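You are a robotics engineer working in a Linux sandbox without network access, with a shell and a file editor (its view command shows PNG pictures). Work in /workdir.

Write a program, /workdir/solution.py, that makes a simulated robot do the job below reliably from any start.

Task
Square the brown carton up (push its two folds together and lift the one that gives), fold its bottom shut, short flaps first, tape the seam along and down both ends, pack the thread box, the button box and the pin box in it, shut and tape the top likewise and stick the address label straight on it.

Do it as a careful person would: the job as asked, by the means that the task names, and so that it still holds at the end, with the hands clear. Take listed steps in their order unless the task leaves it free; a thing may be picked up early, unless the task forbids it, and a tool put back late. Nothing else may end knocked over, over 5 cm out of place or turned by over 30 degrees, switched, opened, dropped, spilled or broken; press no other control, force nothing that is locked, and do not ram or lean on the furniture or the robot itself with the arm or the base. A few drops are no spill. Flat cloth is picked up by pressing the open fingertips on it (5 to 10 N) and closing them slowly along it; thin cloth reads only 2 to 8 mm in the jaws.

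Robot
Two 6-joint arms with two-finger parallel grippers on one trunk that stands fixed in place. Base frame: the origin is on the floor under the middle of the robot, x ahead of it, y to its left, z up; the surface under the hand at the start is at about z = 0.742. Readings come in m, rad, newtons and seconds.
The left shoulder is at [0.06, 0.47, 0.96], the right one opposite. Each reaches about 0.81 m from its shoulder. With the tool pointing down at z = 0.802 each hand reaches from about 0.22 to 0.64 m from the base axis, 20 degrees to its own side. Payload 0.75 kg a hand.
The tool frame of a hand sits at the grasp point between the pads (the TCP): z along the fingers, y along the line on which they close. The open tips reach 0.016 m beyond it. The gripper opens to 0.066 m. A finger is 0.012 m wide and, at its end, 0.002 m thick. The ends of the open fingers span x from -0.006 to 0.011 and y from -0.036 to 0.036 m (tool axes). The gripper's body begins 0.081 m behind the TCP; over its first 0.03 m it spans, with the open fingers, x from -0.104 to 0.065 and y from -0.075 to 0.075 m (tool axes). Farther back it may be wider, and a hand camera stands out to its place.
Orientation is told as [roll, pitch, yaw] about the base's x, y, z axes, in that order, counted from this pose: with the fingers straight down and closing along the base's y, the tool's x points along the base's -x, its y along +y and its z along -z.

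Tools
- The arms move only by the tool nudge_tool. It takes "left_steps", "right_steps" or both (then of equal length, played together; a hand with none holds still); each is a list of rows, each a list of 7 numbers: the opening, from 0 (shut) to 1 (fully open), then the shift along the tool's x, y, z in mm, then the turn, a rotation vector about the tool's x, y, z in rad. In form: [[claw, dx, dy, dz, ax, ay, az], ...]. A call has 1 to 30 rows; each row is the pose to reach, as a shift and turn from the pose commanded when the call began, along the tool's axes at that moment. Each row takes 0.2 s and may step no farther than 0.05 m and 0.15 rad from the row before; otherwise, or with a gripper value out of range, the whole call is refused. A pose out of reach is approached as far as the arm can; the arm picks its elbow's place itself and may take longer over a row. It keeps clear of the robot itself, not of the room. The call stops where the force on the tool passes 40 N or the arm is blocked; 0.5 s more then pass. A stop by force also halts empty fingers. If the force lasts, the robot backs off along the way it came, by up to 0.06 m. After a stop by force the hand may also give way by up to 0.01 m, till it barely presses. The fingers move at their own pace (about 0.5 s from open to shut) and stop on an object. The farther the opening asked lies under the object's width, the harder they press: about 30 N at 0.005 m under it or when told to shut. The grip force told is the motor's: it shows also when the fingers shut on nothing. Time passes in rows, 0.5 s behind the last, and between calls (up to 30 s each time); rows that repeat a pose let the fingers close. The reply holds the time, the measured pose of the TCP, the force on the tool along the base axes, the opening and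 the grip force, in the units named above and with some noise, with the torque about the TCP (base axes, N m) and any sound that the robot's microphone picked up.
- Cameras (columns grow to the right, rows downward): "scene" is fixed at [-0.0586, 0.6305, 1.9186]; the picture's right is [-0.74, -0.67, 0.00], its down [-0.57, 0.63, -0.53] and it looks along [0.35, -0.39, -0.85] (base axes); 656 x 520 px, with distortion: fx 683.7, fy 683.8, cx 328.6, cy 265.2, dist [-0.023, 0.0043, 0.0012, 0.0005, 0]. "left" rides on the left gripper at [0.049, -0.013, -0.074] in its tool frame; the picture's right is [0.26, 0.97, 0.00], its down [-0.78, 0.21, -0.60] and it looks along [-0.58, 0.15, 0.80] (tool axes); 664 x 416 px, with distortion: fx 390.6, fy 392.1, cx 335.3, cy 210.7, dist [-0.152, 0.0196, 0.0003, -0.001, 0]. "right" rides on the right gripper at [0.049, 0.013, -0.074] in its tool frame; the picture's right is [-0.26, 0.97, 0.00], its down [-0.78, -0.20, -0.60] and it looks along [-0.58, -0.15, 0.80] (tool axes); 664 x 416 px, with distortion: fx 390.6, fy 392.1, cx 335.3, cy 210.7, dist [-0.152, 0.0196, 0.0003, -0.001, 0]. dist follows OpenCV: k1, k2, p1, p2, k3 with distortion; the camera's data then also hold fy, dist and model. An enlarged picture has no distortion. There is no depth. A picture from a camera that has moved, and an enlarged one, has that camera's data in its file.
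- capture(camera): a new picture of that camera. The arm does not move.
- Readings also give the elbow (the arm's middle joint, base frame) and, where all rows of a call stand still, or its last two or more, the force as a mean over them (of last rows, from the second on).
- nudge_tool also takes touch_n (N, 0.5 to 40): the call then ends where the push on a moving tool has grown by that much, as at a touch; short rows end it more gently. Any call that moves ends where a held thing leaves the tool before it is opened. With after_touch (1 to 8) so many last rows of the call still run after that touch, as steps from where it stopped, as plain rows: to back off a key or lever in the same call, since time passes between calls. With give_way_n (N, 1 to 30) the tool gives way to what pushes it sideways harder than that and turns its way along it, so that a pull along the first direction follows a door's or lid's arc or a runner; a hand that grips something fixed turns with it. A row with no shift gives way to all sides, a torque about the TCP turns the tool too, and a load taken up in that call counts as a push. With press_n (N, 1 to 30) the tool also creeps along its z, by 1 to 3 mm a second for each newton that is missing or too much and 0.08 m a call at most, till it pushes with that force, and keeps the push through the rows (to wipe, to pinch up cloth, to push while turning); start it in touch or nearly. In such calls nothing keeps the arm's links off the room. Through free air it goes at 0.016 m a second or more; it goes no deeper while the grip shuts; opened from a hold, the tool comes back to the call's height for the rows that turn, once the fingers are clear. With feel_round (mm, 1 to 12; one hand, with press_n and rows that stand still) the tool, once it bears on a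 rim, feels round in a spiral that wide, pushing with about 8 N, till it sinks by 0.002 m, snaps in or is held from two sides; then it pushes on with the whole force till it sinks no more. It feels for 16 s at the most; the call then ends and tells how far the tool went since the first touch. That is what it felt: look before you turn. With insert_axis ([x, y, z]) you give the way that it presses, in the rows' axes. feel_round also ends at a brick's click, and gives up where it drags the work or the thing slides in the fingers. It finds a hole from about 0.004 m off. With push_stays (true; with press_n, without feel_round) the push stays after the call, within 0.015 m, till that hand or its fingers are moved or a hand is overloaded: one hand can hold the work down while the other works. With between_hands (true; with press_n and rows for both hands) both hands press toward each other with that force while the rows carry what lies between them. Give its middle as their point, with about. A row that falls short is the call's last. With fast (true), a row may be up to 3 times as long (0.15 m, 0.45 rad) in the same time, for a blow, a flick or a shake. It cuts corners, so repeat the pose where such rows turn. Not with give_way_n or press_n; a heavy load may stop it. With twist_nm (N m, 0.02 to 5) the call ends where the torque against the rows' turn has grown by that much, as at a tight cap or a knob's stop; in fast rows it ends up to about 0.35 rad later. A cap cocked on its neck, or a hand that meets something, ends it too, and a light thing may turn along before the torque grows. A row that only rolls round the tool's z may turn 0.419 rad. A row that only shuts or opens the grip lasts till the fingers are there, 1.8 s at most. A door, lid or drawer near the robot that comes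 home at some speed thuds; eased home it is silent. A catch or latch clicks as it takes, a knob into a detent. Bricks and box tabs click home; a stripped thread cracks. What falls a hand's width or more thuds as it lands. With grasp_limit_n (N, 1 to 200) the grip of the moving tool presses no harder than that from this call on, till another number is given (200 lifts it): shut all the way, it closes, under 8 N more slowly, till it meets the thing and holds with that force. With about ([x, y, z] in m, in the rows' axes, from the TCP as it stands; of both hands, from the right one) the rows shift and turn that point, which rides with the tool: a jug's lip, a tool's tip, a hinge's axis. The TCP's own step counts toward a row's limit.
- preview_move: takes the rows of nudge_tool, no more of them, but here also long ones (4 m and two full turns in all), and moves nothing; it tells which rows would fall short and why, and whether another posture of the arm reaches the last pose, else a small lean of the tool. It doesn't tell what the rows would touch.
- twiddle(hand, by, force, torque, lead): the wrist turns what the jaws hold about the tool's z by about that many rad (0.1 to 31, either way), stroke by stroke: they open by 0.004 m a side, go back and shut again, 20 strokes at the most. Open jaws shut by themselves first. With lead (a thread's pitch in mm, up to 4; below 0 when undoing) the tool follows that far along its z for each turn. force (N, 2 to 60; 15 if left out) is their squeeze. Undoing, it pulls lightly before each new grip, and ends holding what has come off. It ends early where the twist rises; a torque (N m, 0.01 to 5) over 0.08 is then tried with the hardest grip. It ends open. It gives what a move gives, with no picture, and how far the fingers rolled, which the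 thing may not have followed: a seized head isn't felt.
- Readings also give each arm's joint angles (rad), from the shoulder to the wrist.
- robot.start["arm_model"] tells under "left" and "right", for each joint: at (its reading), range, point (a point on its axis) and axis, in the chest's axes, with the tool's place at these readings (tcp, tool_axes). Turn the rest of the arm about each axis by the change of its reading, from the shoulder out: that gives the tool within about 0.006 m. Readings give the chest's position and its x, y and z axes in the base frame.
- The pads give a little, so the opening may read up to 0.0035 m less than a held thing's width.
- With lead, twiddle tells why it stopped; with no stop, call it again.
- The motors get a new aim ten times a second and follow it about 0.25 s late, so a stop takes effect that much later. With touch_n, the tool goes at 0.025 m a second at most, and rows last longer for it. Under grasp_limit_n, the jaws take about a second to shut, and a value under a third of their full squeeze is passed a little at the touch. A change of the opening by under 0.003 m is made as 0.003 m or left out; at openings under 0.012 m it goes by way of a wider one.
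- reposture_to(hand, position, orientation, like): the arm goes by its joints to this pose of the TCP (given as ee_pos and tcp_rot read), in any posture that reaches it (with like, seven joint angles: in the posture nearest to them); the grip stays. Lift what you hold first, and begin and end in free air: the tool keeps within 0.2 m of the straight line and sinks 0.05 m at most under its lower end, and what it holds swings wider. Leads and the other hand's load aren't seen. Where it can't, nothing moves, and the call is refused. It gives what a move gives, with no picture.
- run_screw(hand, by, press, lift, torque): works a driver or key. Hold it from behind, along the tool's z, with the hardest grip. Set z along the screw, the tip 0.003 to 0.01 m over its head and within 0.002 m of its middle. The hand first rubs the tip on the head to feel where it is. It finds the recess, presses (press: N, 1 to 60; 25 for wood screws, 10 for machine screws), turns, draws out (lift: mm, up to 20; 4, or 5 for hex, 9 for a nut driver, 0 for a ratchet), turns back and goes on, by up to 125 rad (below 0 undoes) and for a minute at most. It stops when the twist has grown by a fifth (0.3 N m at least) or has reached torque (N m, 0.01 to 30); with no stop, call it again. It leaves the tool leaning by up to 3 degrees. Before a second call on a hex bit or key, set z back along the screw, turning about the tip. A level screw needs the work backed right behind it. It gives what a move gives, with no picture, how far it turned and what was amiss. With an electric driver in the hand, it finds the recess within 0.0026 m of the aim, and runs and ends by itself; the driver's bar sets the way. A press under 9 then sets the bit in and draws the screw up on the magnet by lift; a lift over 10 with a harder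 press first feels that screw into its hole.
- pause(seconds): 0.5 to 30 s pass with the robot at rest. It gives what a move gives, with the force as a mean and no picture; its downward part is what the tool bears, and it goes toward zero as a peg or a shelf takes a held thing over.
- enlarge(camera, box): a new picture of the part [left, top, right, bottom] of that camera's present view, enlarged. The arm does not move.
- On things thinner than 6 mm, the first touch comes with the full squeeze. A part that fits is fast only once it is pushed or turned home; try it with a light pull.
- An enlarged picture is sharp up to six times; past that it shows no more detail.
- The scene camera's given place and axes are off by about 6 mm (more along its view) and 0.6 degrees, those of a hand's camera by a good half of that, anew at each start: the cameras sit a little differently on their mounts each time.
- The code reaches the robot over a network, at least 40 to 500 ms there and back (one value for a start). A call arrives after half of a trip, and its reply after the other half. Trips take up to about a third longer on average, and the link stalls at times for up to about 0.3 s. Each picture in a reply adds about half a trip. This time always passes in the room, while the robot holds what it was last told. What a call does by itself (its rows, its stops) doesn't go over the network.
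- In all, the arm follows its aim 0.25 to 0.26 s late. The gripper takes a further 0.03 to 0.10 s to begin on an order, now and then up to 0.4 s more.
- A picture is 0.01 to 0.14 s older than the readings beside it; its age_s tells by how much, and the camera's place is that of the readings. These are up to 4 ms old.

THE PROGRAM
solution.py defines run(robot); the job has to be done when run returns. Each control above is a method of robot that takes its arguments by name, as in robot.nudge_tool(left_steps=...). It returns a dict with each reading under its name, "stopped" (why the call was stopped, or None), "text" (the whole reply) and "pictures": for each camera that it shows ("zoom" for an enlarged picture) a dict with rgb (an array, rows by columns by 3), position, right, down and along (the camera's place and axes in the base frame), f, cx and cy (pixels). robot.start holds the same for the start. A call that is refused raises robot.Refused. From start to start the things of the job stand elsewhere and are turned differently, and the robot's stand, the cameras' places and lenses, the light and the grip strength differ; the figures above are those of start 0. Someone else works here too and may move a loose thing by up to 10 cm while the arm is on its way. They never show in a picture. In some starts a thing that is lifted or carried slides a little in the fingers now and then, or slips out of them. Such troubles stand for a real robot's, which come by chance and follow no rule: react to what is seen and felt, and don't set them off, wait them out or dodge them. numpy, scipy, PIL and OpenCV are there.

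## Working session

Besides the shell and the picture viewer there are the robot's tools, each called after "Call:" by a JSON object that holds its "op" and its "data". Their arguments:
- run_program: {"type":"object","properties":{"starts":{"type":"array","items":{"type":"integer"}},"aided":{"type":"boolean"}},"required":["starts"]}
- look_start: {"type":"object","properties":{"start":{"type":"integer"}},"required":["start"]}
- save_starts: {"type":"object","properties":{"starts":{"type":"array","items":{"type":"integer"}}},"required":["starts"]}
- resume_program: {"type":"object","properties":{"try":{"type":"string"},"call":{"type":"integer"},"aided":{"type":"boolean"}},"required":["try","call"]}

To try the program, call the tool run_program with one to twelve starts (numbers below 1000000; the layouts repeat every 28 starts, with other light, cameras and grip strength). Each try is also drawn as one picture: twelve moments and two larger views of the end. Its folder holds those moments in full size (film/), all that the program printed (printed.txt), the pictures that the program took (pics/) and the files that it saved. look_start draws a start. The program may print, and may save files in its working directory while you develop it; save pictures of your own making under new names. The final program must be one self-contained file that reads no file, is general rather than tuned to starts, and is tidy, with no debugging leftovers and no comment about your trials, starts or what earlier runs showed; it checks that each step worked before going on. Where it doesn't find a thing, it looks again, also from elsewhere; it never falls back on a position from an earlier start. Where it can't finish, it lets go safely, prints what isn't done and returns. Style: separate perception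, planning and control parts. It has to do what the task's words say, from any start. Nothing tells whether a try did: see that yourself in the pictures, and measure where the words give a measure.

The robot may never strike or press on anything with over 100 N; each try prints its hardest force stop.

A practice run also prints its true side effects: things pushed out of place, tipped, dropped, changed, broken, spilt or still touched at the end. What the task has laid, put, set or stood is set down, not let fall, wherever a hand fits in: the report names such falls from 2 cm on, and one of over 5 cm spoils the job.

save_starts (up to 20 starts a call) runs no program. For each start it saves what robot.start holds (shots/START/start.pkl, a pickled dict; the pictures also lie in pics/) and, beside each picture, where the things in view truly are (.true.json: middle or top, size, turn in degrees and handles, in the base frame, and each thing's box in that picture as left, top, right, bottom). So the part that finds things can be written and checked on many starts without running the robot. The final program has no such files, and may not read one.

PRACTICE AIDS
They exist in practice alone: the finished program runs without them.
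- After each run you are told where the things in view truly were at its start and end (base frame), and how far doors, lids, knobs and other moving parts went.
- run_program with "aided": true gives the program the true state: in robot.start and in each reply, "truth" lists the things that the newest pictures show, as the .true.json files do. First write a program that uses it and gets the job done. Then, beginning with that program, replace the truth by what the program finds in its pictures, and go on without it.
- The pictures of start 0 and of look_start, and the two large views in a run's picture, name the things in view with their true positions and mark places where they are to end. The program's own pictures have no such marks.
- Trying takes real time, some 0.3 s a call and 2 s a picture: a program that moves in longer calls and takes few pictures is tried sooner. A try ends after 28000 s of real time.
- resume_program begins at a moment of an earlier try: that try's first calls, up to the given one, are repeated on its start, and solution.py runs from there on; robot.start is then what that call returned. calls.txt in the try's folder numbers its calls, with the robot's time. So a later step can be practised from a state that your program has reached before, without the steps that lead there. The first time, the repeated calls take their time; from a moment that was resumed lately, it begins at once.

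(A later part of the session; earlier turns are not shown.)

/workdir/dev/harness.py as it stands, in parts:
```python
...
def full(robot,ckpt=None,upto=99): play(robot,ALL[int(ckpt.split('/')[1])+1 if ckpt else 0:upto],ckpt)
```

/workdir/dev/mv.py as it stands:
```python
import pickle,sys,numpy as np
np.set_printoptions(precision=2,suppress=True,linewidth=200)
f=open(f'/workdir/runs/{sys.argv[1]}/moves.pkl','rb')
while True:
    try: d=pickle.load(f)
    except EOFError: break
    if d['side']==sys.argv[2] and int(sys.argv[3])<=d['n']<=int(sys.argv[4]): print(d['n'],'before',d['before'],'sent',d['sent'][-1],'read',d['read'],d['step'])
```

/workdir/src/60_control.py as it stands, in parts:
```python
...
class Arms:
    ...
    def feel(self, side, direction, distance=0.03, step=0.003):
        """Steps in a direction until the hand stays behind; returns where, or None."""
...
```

```bash
cd /workdir; dev/L 2 'settle\|recognise\|heard rip\| roll \| true\|fold ' 70
```

```text
== 074_start0
[50] CKPT 0 t=128 real=88
[65] CKPT 1 t=0 real=107
[65] lay out [0.414 0.114 0.745] -89.03360186106678 [0.48  0.2   0.745] -90.0 [np.float64(3.408662567063593), np.float64(0.24304006156493113)]
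[83] lay out [0.414 0.114 0.745] -89.03360186106678 [0.48  0.2   0.745] -90.0 [np.float64(3.408662567063593), np.float64(0.24304006156493113)]
[99] lay out [0.48  0.194 0.745] -89.05155105371064 [0.48  0.2   0.745] -90.0 [np.float64(0.2325381335112665), np.float64(0.24304006156493113)]
[121] Trying again, as a hand did not come down on the table beside its fold.
[132] track [0.48  0.125 0.748] -91 [ 2.  2.  0. -1. -2.] 0.92
[132] lay out [0.481 0.195 0.745] -90.61854362117181 [0.48  0.2   0.745] -90.0 [np.float64(0.2311666428707677), np.float64(0.24304006156493113)]
[155] Trying again, as a hand did not come down on the table beside its fold.
[166] track [0.48  0.126 0.748] -91 [ 2.  1.  0. -1. -0.] 0.94
[166] lay out [0.481 0.196 0.745] -90.6212212294765 [0.48  0.2   0.745] -90.0 [np.float64(0.23052104500490272), np.float64(0.24304006156493113)]
[204] track [0.479 0.196 0.815] -94 [92.  2. -0. -1.  0.] 0.83
[204] CKPT 2 t=0 real=311
[212] track [0.477 0.195 0.815] -94 [92.  4.  1. -3. -0.] 0.84
[226] track [ 0.401 -0.038  0.861] -29 [87. -0.  1.  2. -0.] 0.62
[226] CKPT 3 t=0 real=347
[231] track [ 0.402 -0.039  0.861] -29 [87.  2.  0.  0. -1.] 0.66
[242] track [ 0.399 -0.039  0.861] -30 [92.  1. 84. -1. 85.] 0.71
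[247] track [ 0.4   -0.039  0.861] -30 [92.  1. 84. -1. 88.] 0.71
[258] track [ 0.401 -0.037  0.861] -27 [90. 67. 79. 50. 86.] 0.76
[258] CKPT 4 t=0 real=425
[273] track [ 0.401 -0.037  0.861] -28 [87. 51. 76. 55. 87.] 0.74
[277] bear [ 0.0015 -0.0009  0.0027]
[279] gun 0.45 [4. 0. 2.] [-0.  0.  0.]
[291] bear [-0.0007 -0.0001 -0.0024]
[295] prised 0.0010000000000000009 -0.02509090909090908
[297] heard snap
[302] cut True
[320] track [ 0.403 -0.038  0.861] -27 [89. 88. 89. 90. 90.] 0.78
[320] tape [0.71 0.75 0.54 0.58 0.59 0.55 0.58 0.6  0.25 0.23]
[320] CKPT 5 t=0 real=575
[325] track [ 0.403 -0.037  0.861] -27 [90. 86. 89. 92. 90.] 0.7
[343] track [0.395 0.046 0.792] -97 [90. -1.  1.  1. -1.] 0.73
[343] CKPT 6 t=0 real=627
[359] track [0.394 0.048 0.792] -98 [89.  3. -1.  2. -0.] 0.63
[367] in carton thread box 0.6479571911168623
[386] track [0.395 0.046 0.792] -98 [90.  2. -0.  2. -1.] 0.7
[395] in carton button box 0.8887338510722043
[411] track [0.396 0.046 0.792] -98 [90.  1.  3.  2. -1.] 0.66
[419] in carton pin box 0.4828549998534863
[419] CKPT 7 t=0 real=731
[424] track [0.396 0.046 0.792] -97 [90. -1.  1.  1.  1.] 0.65
[437] track [ 0.407 -0.055  0.792] -24 [90.  1.  1.  2.  0.] 0.73
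[437] CKPT 8 t=0 real=761
[442] track [ 0.406 -0.054  0.792] -24 [90.  0. -0. -0. -0.] 0.63
[453] track [ 0.408 -0.057  0.792] -24 [90.  1. 80.  2. 80.] 0.79
[458] track [ 0.409 -0.057  0.792] -24 [90.  1. 81. -0. 85.] 0.82
[469] track [ 0.413 -0.052  0.792] -24 [90. 51. 83. 49. 78.] 0.88
[469] CKPT 9 t=0 real=847
[485] track [ 0.414 -0.053  0.792] -24 [88. 49. 84. 53. 80.] 0.84
[487] bear [ 0.0015 -0.0016  0.0031]
[489] gun 0.54 [ 3.  2. 13.] [-0. -2.  0.]
[501] bear [-0.0004  0.0017 -0.0021]
[505] prised 0.0006999999999999992 -0.028363636363636372
[507] heard snap
[512] cut True
[530] track [ 0.413 -0.053  0.792] -24 [89. 92. 90. 90. 90.] 0.88
[530] tape [0.51 0.55 0.53 0.57 0.61 0.6  0.57 0.6  0.42 0.44]
[530] CKPT 10 t=0 real=1009
[545] label 0.76448214 [ 0.0019 -0.0022 -0.0006] [-0.   0.  -0.2]
[548] track [ 0.413 -0.052  0.792] -24 [90. 90. 90. 83. 90.] 0.81
[555] bear [-0.      0.001   0.0001]
[568] label on 0.57112724 [-0.0013  0.03    0.0025] -1.8060234749082866
[568] CKPT 11 t=0 real=1105
== 074_start15
[54] CKPT 0 t=135 real=94
[68] CKPT 1 t=0 real=111
[68] lay out [0.467 0.07  0.745] -90.08570745515729 [0.54  0.12  0.745] -100.0 [np.float64(2.6172970376502307), np.float64(0.07644224447713532)]
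[83] lay out [0.54  0.116 0.745] -99.14592545423959 [0.54  0.12  0.745] -100.0 [np.float64(0.07260244938798341), np.float64(0.07644224447713532)]
[112] !! stopped in row 15 (left hand): the arm was blocked; the commanded pose is now the measured one
[112] Trying again, as stopped in row 15 (left hand): the arm was blocked; the commanded pose is now the measured one.
[125] track [0.531 0.046 0.748] -100 [ 2.  2.  0. -1. -0.] 0.93
[125] lay out [0.544 0.115 0.745] -100.45833191465294 [0.54  0.12  0.745] -100.0 [np.float64(0.07118414916926763), np.float64(0.07644224447713532)]
[152] !! stopped in row 15 (left hand): the arm was blocked (hand on something outside); the commanded pose is now the measured one
[152] Trying again, as stopped in row 15 (left hand): the arm was blocked (hand on something outside); the commanded pose is now the measured one.
[165] track [0.534 0.046 0.748] -101 [ 2.  4.  0. -1. -1.] 0.93
[165] lay out [0.547 0.114 0.745] -101.38881465569754 [0.54  0.12  0.745] -100.0 [np.float64(0.058948463224936534), np.float64(0.07644224447713532)]
[181] lay out [0.547 0.114 0.745] -101.38881465569754 [0.54  0.12  0.745] -100.0 [np.float64(0.058948463224936534), np.float64(0.07644224447713532)]
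[209] !! stopped in row 14 (left hand): the arm was blocked (hand on something outside); the commanded pose is now the measured one
[209] Trying again, as stopped in row 14 (left hand): the arm was blocked (hand on something outside); the commanded pose is now the measured one.
[222] track [0.537 0.048 0.748] -103 [ 2.  4.  0. -3. -1.] 0.9
[222] lay out [0.552 0.116 0.745] -102.86158397415517 [0.54  0.12  0.745] -100.0 [np.float64(0.14823869204246157), np.float64(0.07644224447713532)]
[248] !! stopped in row 14 (left hand): the arm was blocked (hand on something outside); the commanded pose is now the measured one
[248] Trying again, as stopped in row 14 (left hand): the arm was blocked (hand on something outside); the commanded pose is now the measured one.
[261] track [0.538 0.05  0.748] -104 [ 2.  4.  0. -2. -0.] 0.92
[261] lay out [0.555 0.118 0.745] -103.59203645851164 [0.54  0.12  0.745] -100.0 [np.float64(0.27665109565447343), np.float64(0.07644224447713532)]
[291] !! stopped in row 15 (left hand): the arm was blocked; the commanded pose is now the measured one
[291] Trying again, as stopped in row 15 (left hand): the arm was blocked; the commanded pose is now the measured one.
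[299] heard thud
[304] track [0.497 0.044 0.748] -109 [ 2.  3.  0. -2. -7.] 0.91
[304] lay out [0.519 0.11  0.745] -108.53468328926941 [0.54  0.12  0.745] -100.0 [np.float64(0.13873756148387667), np.float64(0.07644224447713532)]
[334] !! stopped in row 15 (left hand): the arm was blocked; the commanded pose is now the measured one
[334] Trying again, as stopped in row 15 (left hand): the arm was blocked; the commanded pose is now the measured one.
[347] track [0.495 0.039 0.748] -109 [ 2.  2.  0. -2. -1.] 0.93
[347] TROUBLE 2 stopped in row 15 (left hand): the arm was blocked; the commanded pose is now the measured one ['<lambda>:86', 'square_carton:45', 'persist:26']
[347] CKPT trouble t=0 real=408
```

```bash
cd /workdir
python3 dev/mv.py 074_start15 left 95 113;  python3 dev/mv.py 074_start15 right 105 113; sed -n 1,40p src/40_calibration.py | head -5
```

```text
95 before [-0.29  0.92  1.16 -0.52  1.06  0.13] sent [-0.3   0.92  1.15 -0.52  1.06  0.13] read [-0.29  0.93  1.16 -0.52  1.06  0.13] True
96 before [-0.29  0.93  1.16 -0.52  1.06  0.13] sent [-0.3   0.92  1.15 -0.52  1.05  0.14] read [-0.29  0.93  1.16 -0.52  1.06  0.14] True
97 before [-0.29  0.93  1.16 -0.52  1.06  0.14] sent [-0.3   0.93  1.15 -0.52  1.05  0.14] read [-0.29  0.94  1.16 -0.52  1.05  0.14] True
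98 before [-0.29  0.94  1.16 -0.52  1.05  0.14] sent [-0.3   0.94  1.15 -0.52  1.04  0.14] read [-0.29  0.94  1.16 -0.52  1.05  0.14] True
99 before [-0.29  0.94  1.16 -0.52  1.05  0.14] sent [-0.3   0.94  1.15 -0.53  1.04  0.15] read [-0.29  0.94  1.16 -0.52  1.05  0.14] True
100 before [-0.29  0.94  1.16 -0.52  1.05  0.14] sent [-0.3   0.9   1.16 -0.51  1.06  0.13] read [-0.29  0.94  1.16 -0.51  1.05  0.13] True
113 before [-0.31  0.93  1.16 -0.51  1.05  0.13] sent [-0.32  0.91  1.15 -0.52  1.05  0.12] read [-0.31  0.93  1.15 -0.52  1.06  0.13] False
105 before [0.53 0.81 1.42 0.5  0.74 0.28] sent [0.53 0.81 1.41 0.51 0.73 0.27] read [0.53 0.81 1.42 0.5  0.74 0.28] True
106 before [0.53 0.81 1.42 0.5  0.74 0.28] sent [0.53 0.81 1.4  0.51 0.73 0.27] read [0.53 0.81 1.42 0.5  0.73 0.28] True
107 before [0.53 0.81 1.42 0.5  0.73 0.28] sent [0.53 0.82 1.4  0.51 0.72 0.27] read [0.53 0.81 1.41 0.5  0.73 0.28] True
108 before [0.53 0.81 1.41 0.5  0.73 0.28] sent [0.53 0.77 1.41 0.49 0.75 0.29] read [0.53 0.81 1.41 0.5  0.74 0.28] True
109 before [0.53 0.81 1.41 0.5  0.74 0.28] sent [0.52 0.77 1.41 0.49 0.75 0.29] read [0.53 0.81 1.42 0.5  0.74 0.28] True
110 before [0.53 0.81 1.42 0.5  0.74 0.28] sent [0.53 0.77 1.4  0.49 0.74 0.29] read [0.53 0.81 1.41 0.49 0.74 0.29] True
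111 before [0.53 0.81 1.41 0.49 0.74 0.29] sent [0.53 0.77 1.41 0.51 0.74 0.28] read [0.53 0.8  1.42 0.5  0.74 0.29] True
# ======================================================================================
# Perception: calibration of the arms and cameras on the cutting mat
# ======================================================================================

def corrected(side, q, offsets, pose):
```

View /workdir/runs/074_start0/film.png

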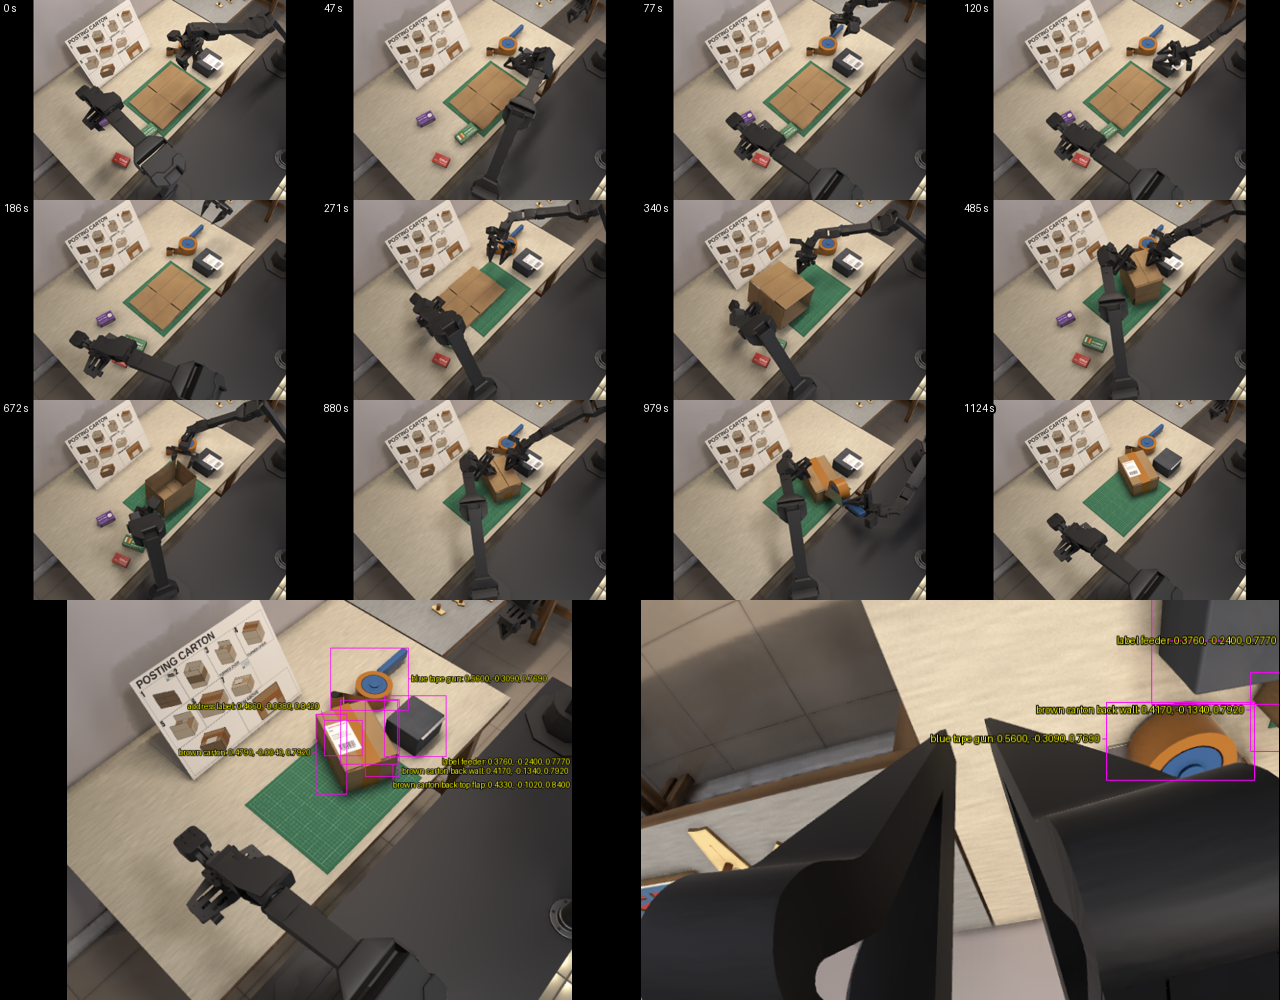

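```bash
cd /workdir; ls; wc -l src/*.py dev/*.py; cat solution.py
```

```text
dev
pics
runs
shots
solution.py
src
start0
view
   134 src/10_geometry.py
   137 src/20_arm.py
   431 src/30_vision.py
   271 src/35_shapes.py
    87 src/40_calibration.py
   195 src/50_planning.py
   188 src/55_paths.py
   298 src/56_paths2.py
   247 src/60_control.py
   103 src/70_workplace.py
   104 src/80_survey.py
   187 src/82_square.py
   171 src/84_close.py
   132 src/86_pack.py
   118 src/90_run.py
     9 dev/build.py
    39 dev/cal1.py
    39 dev/cal2.py
    13 dev/exp_label.py
    43 dev/fake.py
    33 dev/fake2.py
    21 dev/fitfr.py
    17 dev/fitk.py
   122 dev/harness.py
    20 dev/layouts.py
   197 dev/lib.py
    53 dev/model.py
    11 dev/mont.py
    13 dev/moves.py
     7 dev/mv.py
    31 dev/packopt.py
   117 dev/plan.py
    17 dev/rect.py
     7 dev/shots.py
   133 dev/steps.py
    10 dev/tab.py
    19 dev/vis.py
  3774 total
import sys; sys.path.insert(0,'/workdir/dev')
from harness import *
def run(robot): full(robot)
```

```bash
cd /workdir; cat src/10_geometry.py src/20_arm.py
```

```text
"""Squares up a flat carton, shuts and tapes its bottom, packs it, shuts, tapes and labels it.

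The file has five parts: geometry and the model of the arms, perception (pictures to the places
of things), planning (places to hand paths), control (hand paths to calls of the robot) and the
job itself, in which every step is looked at and repeated until it has worked.
Lengths are in metres, forces in newtons and angles in degrees, save joint angles and rotation
vectors, which are in radians.
"""
import itertools
from typing import NamedTuple

import cv2
import numpy as np
from scipy.optimize import least_squares
from scipy.spatial.transform import Rotation

# ======================================================================================
# Geometry
# ======================================================================================

X, Y, Z = np.eye(3)
ZERO = np.zeros(3)
LEVEL = np.eye(3)
HOME = (ZERO, LEVEL)
DOWN = np.diag([-1.0, 1.0, -1.0])


class Trouble(Exception):
    """A step did not go as it should."""


def vec(*parts):
    return np.array(parts, float)


def norm(v):
    return np.linalg.norm(v, axis=-1)


def unit(v):
    return v / np.maximum(norm(v), 1e-12)[..., None]


def dot(a, b):
    return np.einsum("...i,...i->...", a, b)


def turned(R, v):
    return np.einsum("...ij,...j->...i", R, v)


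def rot(vector):
    return cv2.Rodrigues(np.asarray(vector, float))[0]


def rotvec(R):
    return Rotation.from_matrix(R).as_rotvec()


def about(axis, angle):
    """Rotations by angles in radians about the coordinate axis with this index."""
    i, j = (axis + 1) % 3, (axis + 2) % 3
    R = np.zeros(np.shape(angle) + (3, 3))
    R[..., axis, axis] = 1
    R[..., i, i] = R[..., j, j] = np.cos(angle)
    R[..., j, i] = np.sin(angle)
    R[..., i, j] = -R[..., j, i]
    return R


def turn(axis, degrees):
    return rot(np.radians(degrees) * axis)


def heading(v):
    return np.degrees(np.arctan2(v[1], v[0]))


def slope(v):
    return np.degrees(np.arcsin(np.clip(v[2] / norm(v), -1, 1)))


def blend(a, b, degrees):
    """The direction that lies so many degrees from a toward b, which is square to a."""
    return np.cos(np.radians(degrees)) * a + np.sin(np.radians(degrees)) * b


def bearing(degrees):
    return blend(X, Y, degrees)


def wrap(angle, period=360.0):
    return (angle + period / 2) % period - period / 2


def axes_from(z, y):
    z = unit(z)
    y = unit(y - z * (y @ z))
    return np.column_stack([np.cross(y, z), y, z])


def aimed(toward, tilt, roll=0.0):
    """Tool axes that lean from straight down by tilt, the tips toward a heading."""
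    return turn(Z, toward) @ turn(Y, -tilt) @ DOWN @ turn(Z, roll)


def ramp(x, start, end):
    return np.clip((x - start) / (end - start), 0, 1)


class Block(NamedTuple):
    """An obstacle."""
    centre: np.ndarray
    half: np.ndarray
    axes: np.ndarray = LEVEL

    def distance(self, points):
        beyond = np.abs((points - self.centre) @ self.axes) - self.half
        return norm(np.maximum(beyond, 0)) + np.minimum(beyond.max(-1), 0)


class Goal(NamedTuple):
    """A pose of a hand with its opening and the force it is to exert; None keeps what is."""
    p: np.ndarray = None
    R: np.ndarray = None
    grip: float = None
    push: np.ndarray = None

    def by(self, shift=ZERO, **changes):
        return self._replace(p=self.p + shift, **changes)


def between(a, b, share):
    return b._replace(p=a.p + share * (b.p - a.p), R=a.R @ rot(share * rotvec(a.R.T @ b.R)))
# ======================================================================================
# Model of the arms
# ======================================================================================

SIDES = LEFT, RIGHT = "left", "right"
OTHER = {LEFT: RIGHT, RIGHT: LEFT}
SHOULDER = {LEFT: vec(0.06, 0.47, 0.96), RIGHT: vec(0.06, -0.47, 0.96)}
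UPPER_ARM, FOREARM, HAND_LENGTH, UPPER_ARM_BEND = 0.3058, 0.3, 0.2, 0.196
JOINT_LOW = vec(-1.9, -1.815, 0.1, -3.05, -1.83, -3.05)
JOINT_HIGH = vec(1.9, 1.2217, 3.1, 3.05, 2.199, 3.05)
JOINT_WEIGHT = vec(0.5, 0.5, 0.4, 0.2, 0.25, 0.12)
JOINT_STIFFNESS = vec(75, 330, 400, 75, 165, 25)
JOINT_FRICTION = vec(0.003, 0.0037, 0.0037, 0.004, 0.004, 0.004)
JOINT_DRAG = vec(0.15, 0.5, 0.4, 0.1, 0.15, 0.1)
NEUTRAL = vec(0, 0, 1.5, 0, 1, 0)
TIP = 0.016
JAW = 0.066
CAMERA_PLACE = {LEFT: vec(0.049, -0.013, -0.074), RIGHT: vec(0.049, 0.013, -0.074)}
CAMERA_AXES = {LEFT: axes_from(vec(-0.58, 0.15, 0.8), vec(-0.78, 0.21, -0.6)),
               RIGHT: axes_from(vec(-0.58, -0.15, 0.8), vec(-0.78, -0.2, -0.6))}


class Chain:
    """Where the links of an arm are at joint angles q, of shape (..., 6)."""

    def __init__(self, side, q):
        self.side = side
        self.base = about(2, q[..., 0])
        self.fore = self.base @ about(1, q[..., 1] + q[..., 2])
        self.rolled = self.fore @ about(2, q[..., 3])
        self.R = self.rolled @ about(1, q[..., 4]) @ about(2, q[..., 5])
        upper = self.base @ about(1, q[..., 1] + UPPER_ARM_BEND)
        self.elbow = SHOULDER[side] + UPPER_ARM * upper[..., 2]
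        self.wrist = self.elbow + FOREARM * self.fore[..., 2]
        self.p = self.wrist + HAND_LENGTH * self.R[..., 2]
        self.shoulder = np.broadcast_to(SHOULDER[side], self.p.shape)

    def torques(self, point, force):
        """Joint torques that a force at a point of the hand amounts to."""
        axes = (self.base[..., 2], self.base[..., 1], self.base[..., 1], self.fore[..., 2],
                self.rolled[..., 1], self.R[..., 2])
        pivots = (self.shoulder, self.shoulder, self.elbow, self.wrist, self.wrist, self.wrist)
        return np.stack([dot(a, np.cross(point - o, force)) for a, o in zip(axes, pivots)], -1)

    def weight_torques(self, load, load_centre):
        masses = ((0.79, self.shoulder + 0.69 * (self.elbow - self.shoulder), 2),
                  (0.73, self.elbow + 0.62 * (self.wrist - self.elbow), 4),
                  (0.705, self.wrist + self.R @ vec(-0.008, 0, 0.1), 6),
                  (load, self.p + self.R @ load_centre, 6))
        return sum(self.torques(centre, -9.81 * mass * Z) * (np.arange(6) < joints)
                   for mass, centre, joints in masses)

    def balls(self, grip, cargo=None):
        """Centres and radii of balls that cover the hand, what it carries and the forearm."""
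        hand = hand_balls(self.side, grip)
        if cargo is not None:
            hand = np.vstack([hand, cargo])
        along = np.linspace(0, 0.85, 7)[:, None]
        forearm = self.elbow[..., None, :] + along * (self.wrist - self.elbow)[..., None, :]
        centres = self.p[..., None, :] + hand[:, :3] @ np.swapaxes(self.R, -1, -2)
        return np.concatenate([centres, forearm], -2), np.r_[hand[:, 3], np.full(7, 0.036)]

    def silhouette(self, grip):
        """Balls that cover the whole arm, for telling where it may show in a picture."""
        centres, radii = self.balls(grip)
        along = np.linspace(0, 1, 6)[:, None]
        foot = (self.shoulder - 0.08 * Z)[..., None, :]
        upper = foot + along * (self.elbow[..., None, :] - foot)
        return np.concatenate([centres, upper], -2), np.r_[radii, np.linspace(0.1, 0.055, 6)]


def hand_balls(side, grip):
    finger = ((0.003, 0.001, 0.011, 0.006), (0.002, 0.003, -0.002, 0.01),
              (0.002, 0.005, -0.018, 0.014), (0.001, 0.008, -0.038, 0.02),
              (0.0, 0.008, -0.06, 0.024))
    return np.array(
        [(x, sign * (JAW / 2 * grip + y), z, r) for sign in (-1, 1) for x, y, z, r in finger]
        + [(x, y, -0.093, 0.019) for x in (-0.016, 0.017) for y in np.linspace(-0.062, 0.062, 5)]
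        + [(0.05, CAMERA_PLACE[side][1], -0.082, 0.019), (-0.096, 0, -0.116, 0.031),
           (-0.056, 0, -0.11, 0.025)]
        + [(0, 0, z, 0.042) for z in (-0.135, -0.168, -0.2)])


def posture(side, p, R):
    """Joint angles for tool poses, with the wrist bent forward; NaN where out of reach."""
    wrist = p - HAND_LENGTH * R[..., 2] - SHOULDER[side]
    azimuth = np.arctan2(wrist[..., 1], wrist[..., 0])
    out, up, span = norm(wrist[..., :2]), wrist[..., 2], norm(wrist)
    cosine = (UPPER_ARM ** 2 + span ** 2 - FOREARM ** 2) / (2 * UPPER_ARM * span)
    upper = np.arctan2(out, up) - np.arccos(np.where(np.abs(cosine) < 1, cosine, np.nan))
    fore = np.arctan2(out - UPPER_ARM * np.sin(upper), up - UPPER_ARM * np.cos(upper))
    M = np.swapaxes(about(2, azimuth) @ about(1, fore), -1, -2) @ R
    elbow = (fore - upper) % (2 * np.pi)
    return np.stack([azimuth, upper - UPPER_ARM_BEND, elbow + UPPER_ARM_BEND,
                     np.arctan2(M[..., 1, 2], M[..., 0, 2]),
                     np.arccos(np.clip(M[..., 2, 2], -1, 1)),
                     np.arctan2(M[..., 2, 1], -M[..., 2, 0])], -1)


def nearest_form(q, near):
    """Of the joint angles that give the same tool pose as q, those nearest to near."""
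    flipped = q * vec(1, 1, 1, 1, -1, 1) + vec(0, 0, 0, np.pi, 0, np.pi)
    a, b = wrap(q - near, 2 * np.pi), wrap(flipped - near, 2 * np.pi)
    return near + np.where((np.abs(b).sum(-1) < np.abs(a).sum(-1))[..., None], b, a)


def joint_path(side, p, R, start=None):
    """Unbroken joint angles for the poses along the last leading axis of p and R."""
    q = posture(side, p, R)
    previous = q[..., 0, :] if start is None else start
    for i in range(q.shape[-2]):
        previous = q[..., i, :] = nearest_form(q[..., i, :], previous)
    return q


def joint_room(q):
    """Distance in radians from the nearest joint limit; negative where out of reach."""
    return np.nan_to_num(np.minimum(q - JOINT_LOW, JOINT_HIGH - q).min(-1), nan=-1.0)


def joint_distance(a, b):
    return norm((a - b) * JOINT_WEIGHT)


def tips_at(point, R, grip=None, push=None):
    return Goal(point - TIP * R[:, 2], R, grip, push)


def within_reach(side, point, R, offset=TIP * Z, reach=0.583):
    """Leans R about the tool point at offset, which lies at point, until the arm reaches."""
    for _ in range(60):
        back = -R @ (offset + HAND_LENGTH * Z)
        wrist = point + back - SHOULDER[side]
        if norm(wrist) <= reach:
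            break
        R = rot(0.015 * unit(np.cross(wrist, back))) @ R
    return R
```

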